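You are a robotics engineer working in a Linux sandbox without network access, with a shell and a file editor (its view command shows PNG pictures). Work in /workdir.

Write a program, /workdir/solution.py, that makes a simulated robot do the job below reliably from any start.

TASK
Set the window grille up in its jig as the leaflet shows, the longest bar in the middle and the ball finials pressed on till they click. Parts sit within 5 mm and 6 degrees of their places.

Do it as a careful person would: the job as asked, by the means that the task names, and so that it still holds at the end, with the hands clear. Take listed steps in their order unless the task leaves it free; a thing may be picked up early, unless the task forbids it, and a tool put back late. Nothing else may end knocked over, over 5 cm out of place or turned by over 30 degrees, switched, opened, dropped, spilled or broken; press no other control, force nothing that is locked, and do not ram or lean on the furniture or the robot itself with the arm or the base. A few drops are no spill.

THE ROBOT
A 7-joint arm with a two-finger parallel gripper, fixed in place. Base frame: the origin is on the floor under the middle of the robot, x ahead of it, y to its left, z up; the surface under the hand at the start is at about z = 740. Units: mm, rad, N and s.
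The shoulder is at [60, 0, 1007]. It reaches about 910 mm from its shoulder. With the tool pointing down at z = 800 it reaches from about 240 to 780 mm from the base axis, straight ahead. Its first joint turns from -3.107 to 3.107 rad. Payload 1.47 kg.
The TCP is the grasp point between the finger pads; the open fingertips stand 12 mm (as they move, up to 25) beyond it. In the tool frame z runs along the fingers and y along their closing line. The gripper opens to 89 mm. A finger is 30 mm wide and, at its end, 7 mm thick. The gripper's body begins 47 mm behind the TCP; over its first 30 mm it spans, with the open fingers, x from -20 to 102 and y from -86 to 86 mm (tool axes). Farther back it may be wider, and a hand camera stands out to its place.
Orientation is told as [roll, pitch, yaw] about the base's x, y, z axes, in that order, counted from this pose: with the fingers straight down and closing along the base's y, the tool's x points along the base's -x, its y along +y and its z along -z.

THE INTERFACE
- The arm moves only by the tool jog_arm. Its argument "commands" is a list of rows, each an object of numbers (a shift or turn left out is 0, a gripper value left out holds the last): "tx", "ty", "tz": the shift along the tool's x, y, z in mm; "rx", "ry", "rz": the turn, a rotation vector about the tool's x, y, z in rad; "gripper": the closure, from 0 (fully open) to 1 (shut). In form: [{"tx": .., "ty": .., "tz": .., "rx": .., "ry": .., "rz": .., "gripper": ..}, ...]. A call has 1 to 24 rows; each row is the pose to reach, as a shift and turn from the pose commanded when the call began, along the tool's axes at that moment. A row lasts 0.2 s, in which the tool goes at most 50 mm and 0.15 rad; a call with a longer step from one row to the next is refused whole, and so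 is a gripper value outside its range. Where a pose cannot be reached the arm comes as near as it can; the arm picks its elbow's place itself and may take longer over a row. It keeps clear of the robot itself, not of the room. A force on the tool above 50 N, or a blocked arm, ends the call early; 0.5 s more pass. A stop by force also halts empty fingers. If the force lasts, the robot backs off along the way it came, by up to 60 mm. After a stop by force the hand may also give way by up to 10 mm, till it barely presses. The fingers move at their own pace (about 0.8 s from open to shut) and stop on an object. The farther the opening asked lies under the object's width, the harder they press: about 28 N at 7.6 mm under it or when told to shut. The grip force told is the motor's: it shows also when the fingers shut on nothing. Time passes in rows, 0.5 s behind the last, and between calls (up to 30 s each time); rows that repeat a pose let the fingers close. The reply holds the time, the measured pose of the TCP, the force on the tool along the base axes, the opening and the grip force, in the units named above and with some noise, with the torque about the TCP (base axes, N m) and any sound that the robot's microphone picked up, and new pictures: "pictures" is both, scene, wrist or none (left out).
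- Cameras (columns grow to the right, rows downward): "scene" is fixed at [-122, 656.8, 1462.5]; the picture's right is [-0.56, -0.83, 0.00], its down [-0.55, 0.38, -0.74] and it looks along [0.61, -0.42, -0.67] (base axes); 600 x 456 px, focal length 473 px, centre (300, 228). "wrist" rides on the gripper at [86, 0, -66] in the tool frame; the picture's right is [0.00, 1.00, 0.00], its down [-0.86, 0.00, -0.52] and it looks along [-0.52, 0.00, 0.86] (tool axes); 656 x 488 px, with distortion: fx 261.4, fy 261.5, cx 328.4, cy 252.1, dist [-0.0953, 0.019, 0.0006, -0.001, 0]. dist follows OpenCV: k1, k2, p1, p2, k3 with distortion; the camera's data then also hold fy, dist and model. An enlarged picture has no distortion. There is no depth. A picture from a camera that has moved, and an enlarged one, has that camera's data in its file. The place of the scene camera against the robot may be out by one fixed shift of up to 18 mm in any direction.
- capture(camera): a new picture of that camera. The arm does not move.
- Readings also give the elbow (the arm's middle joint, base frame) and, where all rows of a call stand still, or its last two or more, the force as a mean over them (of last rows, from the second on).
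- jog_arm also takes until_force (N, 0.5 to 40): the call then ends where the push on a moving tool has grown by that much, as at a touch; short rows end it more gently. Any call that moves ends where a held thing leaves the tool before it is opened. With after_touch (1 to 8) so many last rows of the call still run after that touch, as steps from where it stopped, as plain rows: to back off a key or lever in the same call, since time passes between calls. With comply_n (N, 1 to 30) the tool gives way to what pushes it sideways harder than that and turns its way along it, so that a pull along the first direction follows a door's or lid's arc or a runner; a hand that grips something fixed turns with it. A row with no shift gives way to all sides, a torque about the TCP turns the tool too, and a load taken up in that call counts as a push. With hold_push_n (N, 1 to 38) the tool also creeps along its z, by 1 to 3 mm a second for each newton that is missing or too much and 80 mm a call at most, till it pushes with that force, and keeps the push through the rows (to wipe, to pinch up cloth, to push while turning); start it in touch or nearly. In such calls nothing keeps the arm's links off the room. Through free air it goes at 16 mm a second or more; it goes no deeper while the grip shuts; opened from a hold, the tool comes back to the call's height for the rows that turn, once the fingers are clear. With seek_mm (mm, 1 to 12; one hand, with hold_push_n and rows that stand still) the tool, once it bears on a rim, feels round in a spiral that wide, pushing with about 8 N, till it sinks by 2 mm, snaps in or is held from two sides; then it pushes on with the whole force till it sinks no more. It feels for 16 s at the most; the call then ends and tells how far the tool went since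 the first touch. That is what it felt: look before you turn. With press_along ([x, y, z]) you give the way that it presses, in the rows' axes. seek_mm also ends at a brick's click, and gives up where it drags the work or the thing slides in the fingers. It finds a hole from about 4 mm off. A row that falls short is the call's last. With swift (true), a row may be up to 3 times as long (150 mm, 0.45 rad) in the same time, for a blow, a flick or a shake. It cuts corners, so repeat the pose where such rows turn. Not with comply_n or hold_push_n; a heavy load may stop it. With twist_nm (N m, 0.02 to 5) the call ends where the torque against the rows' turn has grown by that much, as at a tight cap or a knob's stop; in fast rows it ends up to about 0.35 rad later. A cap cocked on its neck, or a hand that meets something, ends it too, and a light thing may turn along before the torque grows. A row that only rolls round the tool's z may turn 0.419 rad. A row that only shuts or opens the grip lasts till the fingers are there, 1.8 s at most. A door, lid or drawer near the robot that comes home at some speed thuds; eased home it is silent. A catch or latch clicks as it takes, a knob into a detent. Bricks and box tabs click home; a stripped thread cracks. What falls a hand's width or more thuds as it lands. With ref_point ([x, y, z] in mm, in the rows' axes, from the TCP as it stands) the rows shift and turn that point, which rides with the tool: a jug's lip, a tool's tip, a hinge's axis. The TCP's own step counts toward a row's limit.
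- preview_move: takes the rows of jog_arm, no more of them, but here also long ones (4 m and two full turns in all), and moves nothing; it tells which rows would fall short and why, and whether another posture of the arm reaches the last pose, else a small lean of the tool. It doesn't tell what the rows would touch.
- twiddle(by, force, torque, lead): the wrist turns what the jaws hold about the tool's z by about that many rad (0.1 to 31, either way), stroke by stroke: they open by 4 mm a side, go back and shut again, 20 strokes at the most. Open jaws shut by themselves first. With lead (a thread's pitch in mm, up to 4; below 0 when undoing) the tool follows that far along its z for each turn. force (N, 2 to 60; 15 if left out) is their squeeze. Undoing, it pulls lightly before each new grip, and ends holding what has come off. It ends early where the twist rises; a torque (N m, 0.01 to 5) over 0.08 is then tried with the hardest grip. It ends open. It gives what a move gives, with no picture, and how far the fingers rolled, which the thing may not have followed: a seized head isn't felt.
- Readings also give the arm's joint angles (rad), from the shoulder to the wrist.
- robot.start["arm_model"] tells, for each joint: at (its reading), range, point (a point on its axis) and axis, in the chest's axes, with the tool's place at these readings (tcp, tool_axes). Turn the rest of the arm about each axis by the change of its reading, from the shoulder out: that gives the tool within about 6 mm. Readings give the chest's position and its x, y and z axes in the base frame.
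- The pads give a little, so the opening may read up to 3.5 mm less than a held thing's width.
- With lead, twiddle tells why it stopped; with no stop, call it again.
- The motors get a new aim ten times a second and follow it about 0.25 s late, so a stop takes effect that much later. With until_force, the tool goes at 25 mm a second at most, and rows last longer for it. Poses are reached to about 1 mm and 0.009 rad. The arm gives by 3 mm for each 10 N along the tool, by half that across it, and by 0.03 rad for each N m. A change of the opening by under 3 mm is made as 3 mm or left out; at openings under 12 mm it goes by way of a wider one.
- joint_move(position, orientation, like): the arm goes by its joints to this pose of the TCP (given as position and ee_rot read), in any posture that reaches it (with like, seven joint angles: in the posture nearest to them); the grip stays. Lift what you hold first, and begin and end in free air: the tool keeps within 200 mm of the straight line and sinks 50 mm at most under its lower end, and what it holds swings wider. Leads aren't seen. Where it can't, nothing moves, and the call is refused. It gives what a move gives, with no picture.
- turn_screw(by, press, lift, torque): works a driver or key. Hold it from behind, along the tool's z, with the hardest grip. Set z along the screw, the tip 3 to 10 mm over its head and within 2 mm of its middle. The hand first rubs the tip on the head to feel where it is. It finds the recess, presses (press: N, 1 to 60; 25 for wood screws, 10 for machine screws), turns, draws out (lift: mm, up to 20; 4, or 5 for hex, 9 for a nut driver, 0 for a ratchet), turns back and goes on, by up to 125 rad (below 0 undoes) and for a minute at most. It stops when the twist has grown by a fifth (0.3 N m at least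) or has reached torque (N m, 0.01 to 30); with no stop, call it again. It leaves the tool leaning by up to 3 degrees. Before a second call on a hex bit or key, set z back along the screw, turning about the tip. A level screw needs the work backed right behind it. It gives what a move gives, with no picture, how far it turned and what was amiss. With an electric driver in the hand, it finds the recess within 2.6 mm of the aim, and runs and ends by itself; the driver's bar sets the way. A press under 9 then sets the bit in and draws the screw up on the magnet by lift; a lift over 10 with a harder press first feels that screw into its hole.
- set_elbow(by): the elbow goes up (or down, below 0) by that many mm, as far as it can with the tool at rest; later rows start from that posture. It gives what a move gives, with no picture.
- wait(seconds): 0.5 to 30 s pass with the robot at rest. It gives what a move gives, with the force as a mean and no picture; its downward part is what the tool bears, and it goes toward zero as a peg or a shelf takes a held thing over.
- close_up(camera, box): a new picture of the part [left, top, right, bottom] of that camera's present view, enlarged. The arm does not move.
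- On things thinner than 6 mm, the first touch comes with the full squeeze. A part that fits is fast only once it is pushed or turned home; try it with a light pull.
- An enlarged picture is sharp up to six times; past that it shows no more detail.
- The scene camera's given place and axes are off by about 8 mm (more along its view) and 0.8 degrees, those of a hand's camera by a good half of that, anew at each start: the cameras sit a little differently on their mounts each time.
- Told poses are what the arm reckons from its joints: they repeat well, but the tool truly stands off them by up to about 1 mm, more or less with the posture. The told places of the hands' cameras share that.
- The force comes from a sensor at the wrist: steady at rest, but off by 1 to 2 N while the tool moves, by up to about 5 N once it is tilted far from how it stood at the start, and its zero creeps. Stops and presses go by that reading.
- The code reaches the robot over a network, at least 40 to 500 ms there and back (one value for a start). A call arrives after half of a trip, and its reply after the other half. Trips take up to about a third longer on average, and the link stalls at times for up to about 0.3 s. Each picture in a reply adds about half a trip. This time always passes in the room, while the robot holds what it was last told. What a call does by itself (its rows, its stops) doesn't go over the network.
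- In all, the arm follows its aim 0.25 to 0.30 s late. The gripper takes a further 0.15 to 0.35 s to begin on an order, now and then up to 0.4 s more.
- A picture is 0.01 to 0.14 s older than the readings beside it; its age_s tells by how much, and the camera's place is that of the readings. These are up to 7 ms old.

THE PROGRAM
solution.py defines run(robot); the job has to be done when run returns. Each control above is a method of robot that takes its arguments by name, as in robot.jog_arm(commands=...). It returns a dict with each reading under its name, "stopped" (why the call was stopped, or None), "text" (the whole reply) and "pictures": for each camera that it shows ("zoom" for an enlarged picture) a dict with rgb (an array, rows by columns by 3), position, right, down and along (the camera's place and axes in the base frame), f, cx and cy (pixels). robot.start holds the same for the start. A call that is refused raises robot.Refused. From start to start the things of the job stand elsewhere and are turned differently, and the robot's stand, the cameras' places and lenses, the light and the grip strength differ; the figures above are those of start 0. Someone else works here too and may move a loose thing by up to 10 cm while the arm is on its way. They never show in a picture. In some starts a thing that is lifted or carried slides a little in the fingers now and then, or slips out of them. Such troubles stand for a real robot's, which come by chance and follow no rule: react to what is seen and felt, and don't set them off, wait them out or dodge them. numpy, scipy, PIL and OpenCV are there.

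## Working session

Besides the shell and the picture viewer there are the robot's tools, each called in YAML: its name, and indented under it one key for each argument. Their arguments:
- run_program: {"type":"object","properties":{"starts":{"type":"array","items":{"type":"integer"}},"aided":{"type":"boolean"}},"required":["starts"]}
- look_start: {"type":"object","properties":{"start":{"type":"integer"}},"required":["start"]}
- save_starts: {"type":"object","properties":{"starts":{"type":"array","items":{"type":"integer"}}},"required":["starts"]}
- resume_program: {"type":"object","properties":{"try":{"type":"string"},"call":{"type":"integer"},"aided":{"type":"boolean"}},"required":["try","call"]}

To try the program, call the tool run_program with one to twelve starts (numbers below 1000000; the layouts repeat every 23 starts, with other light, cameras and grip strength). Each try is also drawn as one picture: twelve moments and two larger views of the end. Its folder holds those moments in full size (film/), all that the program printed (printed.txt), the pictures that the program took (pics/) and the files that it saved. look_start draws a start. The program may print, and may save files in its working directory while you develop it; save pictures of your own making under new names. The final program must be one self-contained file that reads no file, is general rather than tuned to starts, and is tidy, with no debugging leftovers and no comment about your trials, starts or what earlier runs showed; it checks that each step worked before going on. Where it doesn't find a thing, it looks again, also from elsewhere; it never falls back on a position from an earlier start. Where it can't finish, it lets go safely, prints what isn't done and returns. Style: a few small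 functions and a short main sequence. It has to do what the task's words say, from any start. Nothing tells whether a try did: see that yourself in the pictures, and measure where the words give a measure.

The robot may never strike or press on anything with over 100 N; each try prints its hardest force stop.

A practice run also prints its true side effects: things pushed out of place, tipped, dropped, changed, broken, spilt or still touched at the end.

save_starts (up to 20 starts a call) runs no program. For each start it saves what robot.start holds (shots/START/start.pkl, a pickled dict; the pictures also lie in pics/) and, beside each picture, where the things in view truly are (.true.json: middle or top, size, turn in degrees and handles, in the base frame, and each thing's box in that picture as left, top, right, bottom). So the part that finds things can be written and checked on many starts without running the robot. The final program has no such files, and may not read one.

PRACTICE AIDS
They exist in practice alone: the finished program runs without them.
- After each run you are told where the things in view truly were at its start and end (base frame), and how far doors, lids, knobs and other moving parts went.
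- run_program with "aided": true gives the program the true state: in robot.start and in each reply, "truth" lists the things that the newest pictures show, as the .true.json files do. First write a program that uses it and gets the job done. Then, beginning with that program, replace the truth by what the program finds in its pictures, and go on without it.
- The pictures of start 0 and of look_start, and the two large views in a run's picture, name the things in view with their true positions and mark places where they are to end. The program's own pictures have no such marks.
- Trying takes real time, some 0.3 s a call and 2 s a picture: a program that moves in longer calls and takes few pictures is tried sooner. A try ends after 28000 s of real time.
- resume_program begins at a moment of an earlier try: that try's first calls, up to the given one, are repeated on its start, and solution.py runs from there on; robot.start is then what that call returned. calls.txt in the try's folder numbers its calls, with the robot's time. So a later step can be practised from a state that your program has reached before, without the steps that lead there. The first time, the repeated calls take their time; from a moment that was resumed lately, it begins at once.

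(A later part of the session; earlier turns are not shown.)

```bash
cd /workdir; cat src/a_geom.py src/b_shapes.py src/bb_parts.py
```

```text
"""Builds the window grille in its jig: rail, bars, sleeves, rail, rings, rail, finials.

Everything is found with the wrist camera. Units are mm, rad and N; poses are 4 x 4 matrices.
"""
import contextlib
import copy
import functools
import itertools

import cv2
import numpy as np
from scipy.optimize import least_squares
from scipy.spatial import cKDTree
from scipy.spatial.distance import cdist
from scipy.spatial.transform import Rotation

UP = np.array([0.0, 0.0, 1.0])


class Trouble(Exception):
    """A step did not go as planned."""


# ---------------------------------------------------------------- geometry

def pose(R=np.eye(3), p=(0, 0, 0)):
    T = np.eye(4)
    T[:3, :3], T[:3, 3] = R, p
    return T


def shift(x=0.0, y=0.0, z=0.0):
    return pose(p=(x, y, z))


def turn(axis, degrees):
    k = 'xyz'.index(axis)
    i, j = (k + 1) % 3, (k + 2) % 3
    T = np.eye(4)
    T[i, i] = T[j, j] = np.cos(np.radians(degrees))
    T[j, i] = np.sin(np.radians(degrees))
    T[i, j] = -T[j, i]
    return T


def inverse(T):
    return pose(T[:3, :3].T, -T[:3, :3].T @ T[:3, 3])


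def apply(T, points):
    """Carries points along by a pose, or by each of a stack of poses."""
    points = np.asarray(points, float)
    moved = points @ np.swapaxes(T[..., :3, :3], -1, -2)
    return moved + (T[..., None, :3, 3] if T.ndim > 2 else T[:3, 3])


def unit(v):
    return v / np.maximum(np.linalg.norm(v, axis=-1, keepdims=True), 1e-9)


def rotvec(R):
    return Rotation.from_matrix(R).as_rotvec()


def matrix(vector):
    return Rotation.from_rotvec(vector).as_matrix()


def heading(v):
    return np.degrees(np.arctan2(v[1], v[0]))


def grid(*axes):
    return np.stack(np.meshgrid(*axes, indexing='ij'), -1).reshape(-1, len(axes))


DOWNWARD = turn('x', 180)


def hand(yaw, tilt):
    """Fingers down with the camera toward the heading yaw, then swung by tilt so that the camera rises."""
    return turn('z', yaw) @ DOWNWARD @ turn('y', tilt)



# ---------------------------------------------------------------- shapes

class Piece:
    """A solid along z with this outline of (radius, z): round, or square and lengthened by stretch along x and y."""

    def __init__(self, outline, stretch=None, at=(0, 0), hollow=False):
        self.outline, self.stretch = np.array(outline, float), stretch
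        self.at, self.hollow = np.array([*at, 0.0]), hollow

    def holds(self, points):
        across = np.abs(points - self.at)[..., :2]
        radius = np.linalg.norm(across, axis=-1) if self.stretch is None else (across - self.stretch).max(-1)
        return radius < np.interp(points[..., 2], *self.outline.T[::-1], left=-1e3, right=-1e3)

    def corners(self, r, z):
        return np.array([[1, 1, 1], [-1, 1, 1], [-1, -1, 1], [1, -1, 1]]) * [*(r + np.array(self.stretch)), z] + self.at

    def loop(self, r, z, step):
        """Points and directions all round the piece at this radius and height."""
        if self.stretch is not None:
            corners = self.corners(r, z)
            return np.vstack([stroke(a, b, step) for a, b in zip(corners, np.roll(corners, 1, 0))])
        angle = np.linspace(0, 2 * np.pi, int(2 * np.pi * r / step) + 6, endpoint=False)
        c, s = np.cos(angle), np.sin(angle)
        return np.c_[self.at + np.c_[r * c, r * s, z + 0 * c], -s, c, 0 * c]

    def skin(self, step):
        closed = np.r_[[[0, self.outline[0, 1]]], self.outline, [[0, self.outline[-1, 1]]]]
        rows = np.vstack([closed] + [stroke(a, b, step)[:, :2] for a, b in zip(closed, closed[1:])])
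        return np.vstack([self.loop(r, z, step)[:, :3] for r, z in rows])

    def rims(self):
        """Points and directions along the sharp edges."""
        slopes = unit(np.diff(self.outline, axis=0))
        sharp = np.r_[True, (slopes[1:] * slopes[:-1]).sum(1) < 0.9, True]
        rims = [self.loop(r, z, 1.5) for r, z in self.outline[sharp]]
        if self.stretch is not None:
            rims += [stroke(a, b, 1.5) for low, high in zip(self.outline, self.outline[1:])
                     for a, b in zip(self.corners(*low), self.corners(*high))]
        return np.vstack(rims)

    def curves(self):
        """Points and normals all over the round faces."""
        if self.stretch is not None or self.hollow:
            return np.zeros((0, 6))
        r, z, dr, dz = np.vstack([stroke(a, b, 1.5) for a, b in zip(self.outline, self.outline[1:])]).T
        return np.vstack([np.c_[self.at + np.c_[r * c, r * s, z], dz * c, dz * s, -dr]
                          for c, s in ((np.cos(a), np.sin(a)) for a in np.radians(np.arange(0, 360, 5)))])


def stroke(a, b, step):
    """Evenly spaced points between a and b, each followed by the direction."""
    count = int(np.linalg.norm(b - a) / step) + 1
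    return np.c_[a + np.outer((np.arange(count) + 0.5) / count, b - a), np.tile(unit(b - a), (count, 1))]


def block(x, y, z):
    half = np.abs([x[1] - x[0], y[1] - y[0]]) / 2
    return Piece([(half.min(), z[0]), (half.min(), z[1])], half - half.min(), (np.mean(x), np.mean(y)))


def slab(length, width, z, x=0, y=0):
    return block((x - length / 2, x + length / 2), (y - width / 2, y + width / 2), z)


class Shape:
    """Solid pieces less hollow ones."""

    def __init__(self, *pieces, step=1.5):
        self.pieces = pieces
        self.skins = [piece.skin(step) for piece in pieces if not piece.hollow]
        self.skin = np.vstack(self.skins)
        self.sample = np.random.default_rng(0).permutation(self.skin)[:600]
        self.low, self.high = self.skin.min(0), self.skin.max(0)
        self.size = np.linalg.norm(self.high - self.low)

    def edges(self):
        return np.vstack([piece.rims() for piece in self.pieces]), np.vstack([piece.curves() for piece in self.pieces])

    def tree(self):
        return cKDTree(self.skin)

    def holds(self, points):
        near = ((points >= self.low) & (points <= self.high)).all(-1)
        solid, hollow = (np.any([p.holds(points[near]) for p in self.pieces if p.hollow == h], 0) for h in (0, 1))
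        near[near] = solid & ~hollow
        return near


def fingertip(width):
    """How far the fingertips stand beyond the TCP at this opening."""
    return np.sqrt(56 ** 2 - (width / 2 - 9) ** 2) - 31.5


@functools.cache
def gripper(width, whole=True):
    """The hand at this opening; if not whole, only what its own camera can see of it."""
    gap, tip = width / 2, fingertip(width)
    pieces = [block((-20, 28), (-50, 50), (-77, -47))]
    for side in (np.array([1, 1]), np.array([-1, -1])):
        pieces += [block((-15, 15), side * (gap, gap + 7.5), (tip - 41, tip)),
                   block((-8.5, 8.5), side * (gap + 7.5, gap + 14), (tip - 41, tip - 9)),
                   block((-14, 14), side * (min(gap + 1, 15 + gap / 2), gap + 24), (-47, tip - 41)),
                   block((-9, 9), side * (gap + 14, 51 + 0.42 * width), (-75, -33))]
    if whole:
        pieces += [block((-28, 34), (-50, 50), (-110, -77)), block((-38, 38), (-50, 50), (-160, -110)),
                   block((-56, -28), (-18, 18), (-122, -82)), block((68, 110), (-16, 16), (-100, -56)),
                   block((34, 90), (-12, 12), (-135, -88)), Piece([(58, -190), (58, -150)]),
                   Piece([(48, -300), (48, -190)])]
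    return Shape(*pieces, step=5.0)


@functools.cache
def hand_points(width, held_width):
    """Points on the hand at this opening, with the fingers as long as they get when they close to the other width."""
    body = gripper(width).skin
    body = body + np.outer(body[:, 2] > -5, [0, 0, max(fingertip(held_width) - fingertip(width), 0)])
    return np.r_[body[body[:, 2] > -78], body[body[:, 2] <= -78][::4]]


@functools.cache
def envelope():
    """Points on the hand, with the fingers at any opening."""
    return np.vstack([hand_points(89, 89)] + [p[p[:, 2] > -47] for p in (hand_points(15, 15), hand_points(52, 52))])


# ---------------------------------------------------------------- the parts and the workplace

PITCH, SLACK = 58, 9
STATIONS = PITCH * np.arange(-2, 3)
JIG_TOP, SOCKET_FLOOR = 44, 14
UPRIGHT, ON_SIDE, TOPPLED = np.eye(4), turn('y', 90), turn('y', 84)


class Kind:
    """A sort of thing: its shape, the colour it is told by, and its rests as (attitude, heights of the support).

    It is looked for in steps of cell mm, and believed in once its edges match better than sure.
    """

    def __init__(self, name, shape, colour, rests, spins=(), grips=(), cell=3.0, sure=0.34):
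        self.name, self.shape, self.colour, self.cell, self.sure = name, shape, colour, cell, sure
        self.spins = np.array(spins)
        self.grips = [grip for grip in grips if not shape.holds(apply(inverse(grip.held), grip.points[grip.points[:, 2] < -30])).any()]
        self.rests = [shift(z=height - apply(attitude, shape.skin)[:, 2].min()) @ attitude
                      for attitude, heights in rests for height in heights]


class Thing:
    def __init__(self, kind, T):
        self.kind, self.shape, self.T, self.examined = kind, kind.shape, T, False

    @property
    def place(self):
        return self.T[:3, 3]

    @property
    def middle(self):
        return apply(self.T, (self.shape.low + self.shape.high) / 2)

    @property
    def points(self):
        return apply(self.T, self.shape.sample)

    @property
    def foot(self):
        return np.r_[self.middle[:2], self.points[:, 2].min()]


def spins(count, reversible=False):
    """The turns that leave a part looking the same."""
    return [turn('z', 360 * k / count) @ turn('y', end) for k in range(count) for end in (0, 180)[:1 + reversible]]


class Hold:
    """A part's pose in the hand, and the width that the fingers have on it."""

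    def __init__(self, held, width):
        self.held, self.width, self.points = held, width, hand_points(width + SLACK, width)

    def shortfall(self, T, terrain):
        """How far above this pose the hand has to stop."""
        depth = terrain.depths(apply(T, self.points))[:, 0].max()
        return depth + min(0.2 + depth / 10, 1.5) if depth > 0 else 0.0


class Grip(Hold):
    """A way to take a part that lies in this attitude: the pads close on the anchor and reach at most depth under it."""

    def __init__(self, attitude, width, anchor, yaw, tilt, depth, cost=0.0, beyond=0.0):
        down, tip = -hand(yaw, tilt)[2, :3], fingertip(width)
        pad, corner = np.array([0, 0, tip - 12 + beyond]), np.array([15 * np.sign(down[0]), 0, tip])
        pad += max((corner - pad) @ down - depth, 0) * down
        super().__init__(inverse(shift(*anchor) @ hand(yaw, tilt) @ shift(*-pad)) @ attitude, width)
        self.attitude, self.cost = attitude, cost


def bar_kind(name, length):
    shape = Shape(Piece([(4, -length), (5, 1 - length), (5, -14), (3.5, -11)], (0, 0)),
                  Piece([(3.45, -11), (3.45, -1.5), (2, 0)]))
    grips = [Grip(UPRIGHT, 10, (0, 0, -26), 0, tilt, 30) for tilt in range(-60, 51, 10)]
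    grips += [Grip(ON_SIDE, 10, (-60, 0, 0), yaw, tilt, 4) for yaw in (0, 180) for tilt in range(-50, 51, 10)]
    return Kind(name, shape, 'black', [(UPRIGHT, [SOCKET_FLOOR]), (ON_SIDE, [0, 10])], spins(4), grips, sure=0.43)


def fixture_kind(name, length, width, *pieces):
    return Kind(name, Shape(slab(length, width, (0, 10)), *pieces), 'pale', [(UPRIGHT, [0])], cell=6.0, sure=0.25)


BARS = bar_kind('short bar', 181), bar_kind('medium bar', 206), bar_kind('long bar', 231)
SHORT_BAR, MEDIUM_BAR, LONG_BAR = BARS
RAIL = Kind(
    'rail', Shape(slab(270, 22, (-4, 4)), *[
        Piece([(7, -4.01), (5.6, -2.6), (5.6, 2.6), (7, 4.01)], (0, 0), (x, 0), True) for x in STATIONS]),
    'steel', [(UPRIGHT, [22, 0, 10])], spins(2, True),
    [Grip(UPRIGHT, 22, (x, 0, 0), 0, tilt, depth, ((x / 40) ** 2 + abs(tilt) / 80) * (9 + abs(tilt)) / depth / 2)
     for x in (0, -20, 20, -30, 30, -40, 40) for tilt in range(-40, 41, 5) for depth in (3, 9)], cell=4.0, sure=0.38)
SLEEVE = Kind(
    'sleeve', Shape(Piece([(10.5, -30), (10.5, -10), (12.3, -8), (11.4, -6.5), (13, 0), (11.4, 6.5),
                           (12.3, 8), (10.5, 10), (10.5, 30)]),
                    Piece([(8.7, -30.01), (7.7, -29), (7.7, 29), (8.7, 30.01)], hollow=True)),
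    'iron', [(UPRIGHT, [0, 10]), (ON_SIDE, [0, 10])], spins(24, True),
    [Grip(UPRIGHT, 21, (0, 0, 21), 0, tilt, 10) for tilt in (-55, -45, -38, -32, -20, 0, 30, 45, 55, 65)]
    + [Grip(ON_SIDE, 21, (x, 0, 0), 0, tilt, 9) for x in (-22, 22) for tilt in range(-50, 51, 10)])
RING = Kind(
    'ring', Shape(Piece([(23, -8), (23, 8)]), Piece([(19.5, -8.01), (19.5, 8.01)], hollow=True)),
    'steel', [(ON_SIDE, [0, 10]), (UPRIGHT, [0, 10])], spins(72, True),
    [Grip(ON_SIDE, 16, (0, 0, 0), 90, 0, 30, beyond=22)]
    + [Grip(ON_SIDE, 46, (0, 0, 0), 0, tilt, 8, 1) for tilt in (-35, 0, 35)]
    + [Grip(UPRIGHT, 46, (0, 0, 0), 0, tilt, 6.5) for tilt in range(-60, 61, 15)])
FINIAL = Kind(
    'finial', Shape(Piece([(5.7, -10.5)] + [(11.3 * np.cos(a), 11.3 * np.sin(a)) for a in np.radians(range(-40, 91, 5))]),
                    Piece([(8.2, -22.8), (9.15, -21.8), (9.15, -11.5), (8.2, -10.5)])),
    'brass', [(TOPPLED, [0, 10]), (UPRIGHT, [0])], spins(24),
    [Grip(TOPPLED, 23, (0, 0, 0), yaw + skew, tilt, 10, abs(skew) / 12) for yaw in (0, 180) for skew in (0, -20, 20)
     for tilt in (-50, -40, -30, -20, 0, 20, 30, 40, 50)]
    + [Grip(TOPPLED, 34, (-5.5, y, 0), yaw, tilt, 8, 1) for y in (-9, 0, 9) for yaw in (90, 270)
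       for tilt in (-35, 0, 35, 55)]
    + [Grip(UPRIGHT, 23, (0, 0, 0), 0, tilt, 12, 4) for tilt in (-40, -20, 0, 20)])

JIG = fixture_kind('jig', 340, 79, slab(300, 43, (10, JIG_TOP)), *[
    Piece([(5.2, SOCKET_FLOOR), (5.2, JIG_TOP - 0.9), (6.1, JIG_TOP + 0.01)], (0, 0), (x, 0), True) for x in STATIONS],
    *[slab(14, 43, (JIG_TOP, 50), x) for x in (-143, 143)],
    *[slab(35, 10, (JIG_TOP, 50), x, y) for x in (-118.5, 118.5) for y in (-16.5, 16.5)])
BAR_RACK = fixture_kind('bar rack', 256, 52, slab(232, 30, (10, 44)))
RAIL_RACK = fixture_kind('rail rack', 200, 160, *[slab(11, 140, (10, 22), x) for x in (-81, 81)])
CRADLE = fixture_kind('ring cradle', 310, 40, *[slab(6, 24, (10, 15), 76.7 * k + x) for k in np.arange(-1.5, 2)
                                                for x in (-20, 20)])
PEG_BOARD = fixture_kind('peg board', 240, 40, *[Piece([(2.5, 10), (2.5, 17)], at=(48 * k, 0)) for k in range(-2, 3)])
LEAFLET = Kind('leaflet', Shape(slab(4, 420, (0, 297)), step=2.0), 'paper', [(turn('y', 33), [2])], cell=12.0)
GRILLE = Kind('grille', Shape(slab(270, 26, (JIG_TOP, 245))), 'black', [])

STOCK = {LEAFLET: 1, LONG_BAR: 1, MEDIUM_BAR: 2, SHORT_BAR: 2, FINIAL: 5, RAIL: 3, RING: 4, SLEEVE: 3,
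         JIG: 1, RAIL_RACK: 1, CRADLE: 1, PEG_BOARD: 1, BAR_RACK: 1}
MAP_LOW, MAP_HIGH = np.array([-400.0, -1100.0]), np.array([1300.0, 1300.0])
```

```bash
cd /workdir; cat src/c_arm.py src/d_vision.py
```

```text
# ---------------------------------------------------------------- the arm

class Kinematics:
    """Forward and inverse kinematics for whole stacks of postures."""

    def __init__(self, start):
        model, chest = start['arm_model'], np.array(start['chest position'])
        self.at = np.array(model['at'])
        self.points, self.axes = np.array(model['point']) + chest, unit(np.array(model['axis']))
        self.tool = pose(matrix(rotvec(np.array(model['tool_axes']).T)), model['tcp'] + chest)
        self.cross = np.array([np.cross(np.eye(3), axis) for axis in self.axes])
        self.shoulder = self.points[0]
        ranges = np.array(model['range'])
        self.low = np.maximum(ranges[:, 0] + 0.15, [-9, -0.62, -1.2, 0.65, -2.4, -1.2, -9])
        self.high = np.minimum(ranges[:, 1] - 0.15, [9, 1.6, 1.2, 2.93, 2.4, 2.3, 9])

    def forward(self, q):
        """The tool's poses, and the points and axes of the joints."""
        R, t = np.tile(np.eye(3), (len(q), 1, 1)), np.zeros((len(q), 3))
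        points, axes = [], []
        for point, axis, K, angle in zip(self.points, self.axes, self.cross, (q - self.at).T[..., None, None]):
            points.append(R @ point + t)
            axes.append(R @ axis)
            R = R @ (np.eye(3) + np.sin(angle) * K + (1 - np.cos(angle)) * (K @ K))
            t = points[-1] - R @ point
        T = np.tile(np.eye(4), (len(q), 1, 1))
        T[:, :3, :3], T[:, :3, 3] = R, t
        return T @ self.tool, np.stack(points, 1), np.stack(axes, 1)

    def follow(self, goals, q, steps=14, relax=0):
        """Postures near q for the goals, and which of them get there; relax steps also ease the posture."""
        for step in range(steps + relax):
            T, points, axes = self.forward(q)
            error = np.c_[(goals - T)[:, :3, 3] / 300, rotvec(goals[:, :3, :3] @ T[:, :3, :3].swapaxes(1, 2))]
            Jt = np.concatenate([np.cross(axes, T[:, None, :3, 3] - points) / 300, axes], 2)
            J = Jt.swapaxes(1, 2)
            ease = (step < relax) * (0.6 * (np.clip(q, self.low + 0.25, self.high - 0.25) - q)
                                     - q * [0, 0, 0.15, 0, 0.02, 0, 0])
            rest = error[..., None] - J @ ease[..., None]
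            change = ease + (Jt @ np.linalg.solve(J @ Jt + 5e-4 * np.eye(6), rest))[..., 0]
            change *= np.minimum(1, 0.4 / (np.abs(change).max(1, keepdims=True) + 1e-9))
            q = np.clip(q + change, self.low, self.high)
        return q, np.linalg.norm(error, axis=1) < 0.003

    def strain(self, q):
        """How awkward the postures are."""
        near_limit = q - np.clip(q, self.low + 0.3, self.high - 0.3)
        straight_wrist = np.exp(-(q[..., 5] / 0.25) ** 2)
        return 8 * (near_limit ** 2).sum(-1) + 3 * straight_wrist + q ** 2 @ [0, 0, 0.6, 0, 0.1, 0, 0.03]

    def solve(self, goals):
        """The easiest elbow-up posture for each goal, and its strain (infinite out of reach)."""
        seeds = np.array([[0, 0, 0, 2, a, 1, b] for a, b in ((0, 0), (0.5, 2), (-0.5, -2))], float)
        wrist = apply(goals, [[0, 0, -250]])[:, 0] - self.shoulder
        q = np.tile(seeds, (len(goals), 1))
        q[:, 0] = np.repeat(np.arctan2(wrist[:, 1], wrist[:, 0]), len(seeds))
        q, reached = self.follow(np.repeat(goals, len(seeds), 0), q, 8, 24)
        strain = np.where(reached, self.strain(q), np.inf).reshape(len(goals), -1)
        return q[np.arange(len(goals)) * len(seeds) + strain.argmin(1)], strain.min(1)

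    def links(self, q):
        """Points along the middle of the forearm."""
        _, points, axes = self.forward(q)
        elbow, wrist = points[:, 3], points[:, 5]
        return np.concatenate([np.linspace(a, wrist, 9, axis=1) for a in (elbow, wrist - 340 * axes[:, 4])], 1)


class Arm:
    """The robot's calls in terms of poses; aim is the pose last commanded, at the pose last measured."""

    def __init__(self, robot):
        self.robot, self.kin, self.clicks = robot, Kinematics(robot.start), 0
        self.read(robot.start)
        self.aim = self.at

    def read(self, reply):
        R = Rotation.from_euler('xyz', reply['ee_rot']).as_matrix() @ np.diag([-1.0, 1.0, -1.0])
        self.at, self.q = pose(R, reply['position']), np.array(reply['joint angles'])
        self.opening, self.force = reply['opening'], np.array(reply['force'])
        self.text = reply['text']
        self.clicks += 'snap' in self.text
        self.stopped = bool(reply['stopped']) or 'out of reach' in self.text

    def call(self, control, **arguments):
        try:
            return getattr(self.robot, control)(**arguments)
        except self.robot.Refused as refusal:
            raise Trouble(f'the robot refused a call ({refusal})') from None

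    def jog(self, goal, speed=150.0, rest=0, **guards):
        """Moves the tool along a straight line at that speed (mm/s); False if it is stopped on the way."""
        while True:
            start, way = self.aim, inverse(self.aim) @ goal
            twist = np.r_[way[:3, 3], rotvec(way[:3, :3])]
            total = int(max(np.linalg.norm(twist[:3]) / (0.2 * speed), np.linalg.norm(twist[3:]) / 0.1)) + 1
            shares = np.arange(1, min(total, 24 - rest) + 1) / total
            rows = [dict(zip(('tx', 'ty', 'tz', 'rx', 'ry', 'rz'), (twist * share).tolist()))
                    for share in np.r_[shares, [shares[-1]] * rest]]
            self.read(self.call('jog_arm', commands=rows, **guards))
            share = shares[-1]
            if self.stopped:
                share = (inverse(start) @ self.at)[:3, 3] @ twist[:3] / max(twist[:3] @ twist[:3], 1e-9)
            self.aim = start @ pose(matrix(twist[3:] * share), twist[:3] * share)
            if self.stopped and "row's line" not in self.text:
                self.aim = self.at
            if self.stopped or share == 1:
                return not self.stopped

    def swing(self, q):
        """Goes to a posture by the joints, in stretches short enough to keep to the planned way."""
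        for posture in np.linspace(self.q, q, int(np.abs(q - self.q).max() / 1.1) + 2)[1:]:
            T = self.kin.forward(posture[None])[0][0]
            angles = Rotation.from_matrix(T[:3, :3] @ np.diag([-1.0, 1.0, -1.0])).as_euler('xyz')
            try:
                self.read(self.robot.joint_move(position=T[:3, 3].tolist(), orientation=angles.tolist(),
                                                like=posture.tolist()))
                self.aim = self.at if self.stopped else T
            except self.robot.Refused:
                all(self.jog(T) for T in self.kin.forward(np.linspace(self.q, posture, 9))[0][1:])
            if self.stopped:
                raise Trouble('a move was cut short')

    def set_fingers(self, width):
        closure = float(np.clip(1 - width / 89, 0, 1))
        self.read(self.call('jog_arm', commands=[{'gripper': closure}]))

    def seek(self):
        """Feels round under a light downward push until what is held sinks."""
        down = -self.at[2, :3]
        self.read(self.call('jog_arm', commands=[{'tz': 0.0}] * 4, hold_push_n=10, seek_mm=5, press_along=down.tolist()))
        self.aim = self.at

    def pause(self, seconds=0.5):
        self.read(self.call('wait', seconds=seconds))



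# ---------------------------------------------------------------- pictures

CONTRAST = np.array([[0.4, 0.4, 0.2], [1.2, 0.0, -1.2]], 'f4').T


def lens(picture):
    return np.array([[picture['f'], 0, picture['cx'] - 0.5], [0, picture.get('fy', picture['f']), picture['cy'] - 0.5],
                     [0, 0, 1]])


def camera_pose(picture):
    return pose(matrix(rotvec(np.array([picture[axis] for axis in ('right', 'down', 'along')]).T)), picture['position'])


class View:
    """A picture of the wrist camera, rid of its distortion; mount is the camera's true pose against the told one."""

    def __init__(self, picture, tool, opening, mount=np.eye(4)):
        self.f, rgb = picture['f'], picture['rgb']
        self.K = lens(picture)
        if 'dist' in picture:
            self.K[:2, 2] *= 1.08
            maps = cv2.initUndistortRectifyMap(lens(picture), np.array(picture['dist']), None, self.K,
                                               (int(1.08 * rgb.shape[1]), int(1.08 * rgb.shape[0])), cv2.CV_32FC1)
            rgb = cv2.remap(rgb, *maps, cv2.INTER_CUBIC, borderMode=cv2.BORDER_REPLICATE)
        self.rgb = cv2.GaussianBlur(rgb.astype('f4'), (0, 0), 0.7)
        self.told = camera_pose(picture)
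        self.hand, self.T = (gripper(round(opening), False), tool), self.told @ mount

    @property
    def eye(self):
        return self.T[:3, 3]

    @property
    def tint(self):
        """Each pixel's warmth and yellowness."""
        return np.log(self.rgb + 4) @ np.array([[1, 0, -1], [-0.6, 1, -0.4]], 'f4').T

    def carried(self, tool):
        """The same picture as if the hand had taken it at this pose."""
        view = copy.copy(self)
        view.hand, view.T = (self.hand[0], tool), tool @ inverse(self.hand[1]) @ self.T
        return view

    def project(self, points):
        seen = apply(inverse(self.T), points) @ self.K.T
        return np.clip(seen[..., :2] / np.maximum(seen[..., 2:], 1e-3), -2e4, 2e4).astype('f4')

    def shows(self, points, border=4):
        pixels = self.project(points)
        return ((pixels > border) & (pixels < np.array(self.rgb.shape[1::-1]) - border)).all(-1)

    def remoteness(self, thing):
        """The distance to the thing, made greater as far as it is out of sight."""
        points = thing.points[:40]
        seen = self.shows(points) & ~hidden(points, self.eye, [self.hand])
        return np.linalg.norm(points - self.eye, axis=1).mean() / (seen.mean() + 0.01)

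    def onto(self, image, low, high, cell, z):
        """The image as it falls on a rectangle at the level z; rows run along x and columns along y."""
        plane = np.array([[0, cell, low[0]], [cell, 0, low[1]], [0, 0, z], [0, 0, 1]])
        size = [int((b - a) / cell) for a, b in zip(low, high)][::-1]
        return cv2.warpPerspective(image, self.K @ inverse(self.T)[:3] @ plane, size,
                                   flags=cv2.INTER_LINEAR | cv2.WARP_INVERSE_MAP)

    def floor_points(self, z):
        """Where each pixel's line of sight meets the level z."""
        way = grid(*map(np.arange, self.rgb.shape[:2]), [1])[:, [1, 0, 2]] @ (self.T[:3, :3] @ np.linalg.inv(self.K)).T
        return (self.eye + way * (self.eye[2] - z) / np.maximum(-way[:, 2:], 1e-3)).reshape(self.rgb.shape)

    def uncovered(self, things=()):
        """1 where the picture shows neither the hand nor one of these things."""
        mask = np.ones(self.rgb.shape[:2], 'f4')
        for shape, T in [self.hand] + [(thing.shape, thing.T) for thing in things]:
            for skin in shape.skins:
                points = apply(T, skin[::1 + len(skin) // 2000])
                pixels = self.project(points[(points - self.eye) @ self.T[:3, 2] > 15])
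                if len(pixels):
                    cv2.fillConvexPoly(mask, cv2.convexHull(pixels.round().astype('i4')), 0)
        return cv2.erode(mask, np.ones((3, 3)))

    def likeness(self, colour, wood):
        """From -1 to 1, how much each pixel has that colour; wood is the tint of the bench."""
        warm, yellow = (self.tint - wood).astype('f4').transpose(2, 0, 1)
        grey = self.rgb.mean(2) + 4
        woody = np.minimum(0.14 - np.abs(warm - 0.02), 0.002 * (grey - 30)) / 0.04
        steel = (-warm - 0.15) / 0.08
        if colour in ('black', 'iron'):
            dark = (np.log(cv2.medianBlur(grey.clip(0, 255).astype('u1'), 91) / grey) - 0.33) / 0.15
            value = dark + 0.5 if colour == 'black' else np.maximum(dark, steel)
        elif colour == 'paper':
            white = np.minimum((-warm - 0.1) / 0.05, (grey / np.median(np.r_[grey[woody > 0], 99]) - 1.15) / 0.1)
            value = cv2.morphologyEx(white, cv2.MORPH_CLOSE, np.ones((25, 25)))
        elif colour == 'pale':
            pale, bare = yellow + 0.01 * np.log(grey), (woody > 0) * self.uncovered()
            around = cv2.blur(pale * bare, (121, 121)) / (cv2.blur(bare, (121, 121)) + 1e-6)
            value = cv2.GaussianBlur((pale - around) * bare, (0, 0), 1.2) / 0.025
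        else:
            value = {'wood': woody, 'steel': steel, 'brass': (warm + 8 * yellow - 0.52) / 0.2}[colour]
        return np.clip(value, -1, 1).astype('f4')


def calibrate(views, wood, height):
    """The camera's mount and the bench's height that make the marks on the bench coincide in all views."""
    marks, pairs = [], []
    for view in views:
        sheet = (view.eye[:2] - 480, view.eye[:2] + 480, 1.5, height)
        bare = cv2.blur(view.likeness('wood', wood), (15, 15)) * cv2.erode(view.uncovered(), np.ones((41, 41))) > 0.7
        found, looks = cv2.SIFT_create(1200, contrastThreshold=0.008).detectAndCompute(
            view.onto(view.rgb.mean(2), *sheet).astype('u1'), view.onto(bare.astype('u1'), *sheet))
        if len(found) > 10:
            marks.append((view, np.array([[*sheet[0] + 1.5 * np.flip(f.pt), height] for f in found]), looks))
    for (a, at_a, looks_a), (b, at_b, looks_b) in itertools.combinations(marks, 2):
        best = cv2.BFMatcher().knnMatch(looks_a, looks_b, 2, mask=(cdist(at_a, at_b) < 40).astype('u1'))
        pairs += [[(v.told, apply(inverse(v.T), p)) for v, p in ((a, at_a[m[0].queryIdx]), (b, at_b[m[0].trainIdx]))]
                  for m in best if len(m) == 2 and m[0].distance < min(0.7 * m[1].distance, 260)]
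    if len(pairs) < 200:
        raise Trouble('too few marks on the bench to gauge the camera by')
    told, rays = (np.array([[end[k] for end in pair] for pair in pairs[::1 + len(pairs) // 4000]]) for k in (0, 1))

    def mismatch(x):
        T = told @ pose(matrix(x[3:6] / 200), x[:3])
        way = (T[..., :3, :3] @ rays[..., None])[..., 0]
        hit = T[..., :2, 3] + way[..., :2] * (height + x[6] - T[..., 2, 3:]) / way[..., 2:]
        return (hit[:, 0] - hit[:, 1]).ravel()

    x = np.zeros(7)
    for scale in (3, 0.6):
        x = least_squares(mismatch, x, loss='cauchy', f_scale=scale).x
    return pose(matrix(x[3:6] / 200), x[:3]), height + x[6]


# ---------------------------------------------------------------- fitting a thing's edges to pictures

def hidden(points, eye, solids):
    """Which of the points cannot be seen from the eye for one of the solids, given as (shape, pose)."""
    covered, shares = np.zeros(len(points), bool), np.linspace(0.02, 0.99, 30) ** 1.5
    for shape, T in solids:
        start, way = apply(inverse(T), points), unit(eye - points) @ T[:3, :3] + 1e-9
        walls = (np.array([[shape.low], [shape.high]]) - start) / way
        near, far = walls.min(0).max(1).clip(1.2), walls.max(0).min(1).clip(None, np.linalg.norm(eye - points, axis=1))
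        hit = (near < far) & ~covered
        if hit.any():
            steps = near[hit, None] + np.outer((far - near)[hit], shares)
            covered[hit] = shape.holds(start[hit, None] + way[hit, None] * steps[..., None]).any(1)
    return covered


def outline(thing, view, others, count=900):
    """Points on the edges of the thing that the view shows, and the directions across these edges."""
    rims, curves = (np.c_[apply(thing.T, e[:, :3]), e[:, 3:] @ thing.T[:3, :3].T] for e in thing.shape.edges)
    rims[:, 3:] = np.cross(rims[:, 3:], unit(rims[:, :3] - view.eye))
    grazed = np.abs((unit(curves[:, :3] - view.eye) * curves[:, 3:]).sum(1)) < 0.044
    edges = np.r_[rims[np.linalg.norm(rims[:, 3:], axis=1) > 0.15], curves[grazed]]
    edges = edges[view.shows(edges[:, :3])]
    points, across = np.hsplit(edges[::1 + len(edges) // count], 2)
    solids = [view.hand] + [(other.shape, other.T) for other in [thing, *others]]
    seen = ~hidden(points + 0.08 * across, view.eye, solids)
    return points[seen], unit(across[seen])


def edge_profiles(view, points, across, reach):
    """The edges in the picture up to reach mm to either side of each point: their offsets and their clearness."""
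    pixel = np.linalg.norm(points - view.eye, axis=1, keepdims=True) / view.f
    step = np.maximum(0.6 * pixel, reach / 24)
    along = np.cross(across, unit(points - view.eye)) * np.maximum(1.2 * pixel, 0.35)
    line = points[:, None] + (step * np.arange(-26, 27))[..., None] * across[:, None]
    colours = sum(cv2.remap(view.rgb, view.project(line + k * along[:, None]), None, cv2.INTER_LINEAR,
                            borderMode=cv2.BORDER_REPLICATE) for k in (-1, 0, 1)) / 3
    slope = np.linalg.norm((colours[:, 2:] - colours[:, :-2]) @ CONTRAST, axis=2)
    left, mid, right = slope[:, :-2], slope[:, 1:-1], slope[:, 2:]
    peak = (mid > left) & (mid >= right)
    offsets = np.arange(-24, 25) + peak * 0.5 * (right - left) / np.maximum(2 * mid - left - right, 1e-6)
    return offsets * step, peak * mid ** 2 / (mid ** 2 + (2 + 3 * np.median(slope)) ** 2), pixel


def align(thing, views, others, spread, frame, moved, reach, search):
    """One linear step of a fit: the shift and turn in the frame that lay the edges on the pictures', and the match."""
    rows = []
    for view in views:
        points, across = outline(thing, view, others, 1200 // len(views))
        if len(points) > 15:
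            levers = np.c_[across @ frame[:3, :3], np.cross(points - frame[:3, 3], across) @ frame[:3, :3]]
            rows.append((levers, *edge_profiles(view, points, across, reach)))
    if not rows:
        return np.zeros(6), 0.0
    J, offsets, clear, pixel = (np.concatenate(column) for column in zip(*rows))
    x, blur, scaled = np.zeros(6), np.hypot(reach / 7, pixel), J * spread
    telling = (scaled @ np.linalg.inv(scaled.T @ scaled + 0.003 * len(J) * np.eye(6)) * scaled).sum(1)
    say = 0.5 * telling / telling.sum() + 0.5 / len(J)
    if search:
        tries = np.random.default_rng(0).normal(size=(3000, 6)) * spread * np.linspace(0, 1.3, 3000)[:, None]
        bins = np.linspace(-reach, reach, 33)
        votes = np.array([(clear * np.exp(-0.5 * ((offsets - b) / blur) ** 2)).max(1) for b in bins])
        votes[[0, -1]] = votes.mean()
        cells = np.clip(tries @ J.T / reach * 16 + 16.5, 0, 32).astype(int)
        x = tries[np.argmax(votes[cells, np.arange(len(J))] @ say - 0.004 * ((tries / spread) ** 2).sum(1))]
    for width in np.geomspace(reach / 5, 0.2, 10):
        weights = clear * np.exp(-0.5 * ((offsets - (J @ x)[:, None]) / np.hypot(width, 0.7 * pixel)) ** 2)
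        total = weights.sum(1) + 1e-9
        trust = total / (total + 0.25) * 40 / len(J) / (0.15 + 0.3 * pixel[:, 0]) ** 2
        x = np.linalg.solve(J.T * trust @ J + np.diag(spread ** -2),
                            J.T * trust @ ((weights * offsets).sum(1) / total) - moved / spread ** 2)
    return x, weights.max(1) @ say


def fit(thing, views, others, shifts, turns, frame=None):
    """Moves the thing to where the views show it, by about these shifts (mm) and turns (degrees) in the frame.

    Returns how well its edges then match, from 0 to 1.
    """
    frame = shift(*thing.middle) if frame is None else frame
    spread, moved = np.r_[shifts, np.radians(turns)] + 1e-6, np.zeros(6)
    lever = np.linalg.norm(thing.points - frame[:3, 3], axis=1).max()
    wide = np.clip(2.2 * max(max(shifts), spread[3:].max() * lever), 2.5, 30)
    for reach, search in ((wide, True), (max(wide / 3, 2), wide > 9), (1.5, False)):
        x, match = align(thing, views, others, spread, frame, moved, reach, search)
        thing.T = frame @ pose(matrix(x[3:]), x[:3]) @ inverse(frame) @ thing.T
        frame, moved = frame @ shift(*x[:3]), moved + x
    return match


def lookalikes(thing):
    """The thing's pose and those that are easily taken for it, each with a handicap."""
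    T, about, upright = thing.T, shift(*thing.middle), thing.T[2, 2] > 0.8
    yaws = [turn('z', yaw) for yaw in range(0, 360, 30)]
    if thing.kind is FINIAL and upright:
        return [(0.12, T)] + [(0, shift(*thing.place) @ yaw @ TOPPLED) for yaw in yaws]
    if thing.kind is FINIAL:
        return [(0, about @ yaw @ inverse(about) @ T) for yaw in yaws]
    if thing.kind in BARS and upright:
        return [(0, T @ turn('z', yaw)) for yaw in range(0, 90, 15)]
    if thing.kind in BARS:
        return [(0, T), (0, T @ shift(z=thing.shape.low[2]) @ turn('x', 180))]
    return [(0, T)]


def fit_likeliest(thing, *arguments):
    """Like fit, but from each of the poses that look like the thing's own."""
    guesses = [(handicap, Thing(thing.kind, T)) for handicap, T in lookalikes(thing)]
    matches = [fit(guess, *arguments) - handicap for handicap, guess in guesses]
    handicap, best = guesses[np.argmax(matches)]
    thing.T = best.T
    return max(matches) + handicap


def credible(thing, match, views, others, floor):
    """The match of a pose, lessened as far as the thing would be out of sight, or inside the bench or a fixture."""
    points, solids = thing.points + 2 * UP, [(other.shape, other.T) for other in others]
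    inside = [other.shape.holds(apply(inverse(other.T), points)) for other in others if other.kind.colour == 'pale']
    seen = np.mean([view.shows(points[:40]) & ~hidden(points[:40], view.eye, solids + [view.hand]) for view in views])
    return match * min(seen / 0.5, 1) - np.any(inside + [points[:, 2] < floor], 0).mean()


def search(thing, views, others, floor):
    """Tries poses at random round that of a part which may lie askew, and keeps one that matches clearly better."""
    luck, shape = np.random.default_rng(0), thing.shape
    centre, extent = shift(*(shape.low + shape.high) / 2), shape.high - shape.low
    play = np.minimum(20 / np.linalg.norm(extent * (1 - np.eye(3)), axis=1), 0.35)

    def merit(guess):
        match = fit(guess, views, others, (1, 1, 1), np.degrees(play) / 6, guess.T @ centre)
        return credible(guess, match, views, others, floor)

    best = merit(Thing(thing.kind, thing.T)) + 0.04
    for wild in (1.6, 0.8, 0.4) * 7:
        jolt = pose(matrix(luck.normal(0, wild * play)), luck.normal(0, 0.75 * wild * np.sqrt(extent)))
        guess = Thing(thing.kind, thing.T @ centre @ jolt @ inverse(centre))
        fit(guess, views, others, (3, 3, 3), np.degrees(play) / 2, guess.T @ centre)
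        if (value := merit(guess)) > best:
            best, thing.T = value, guess.T
```

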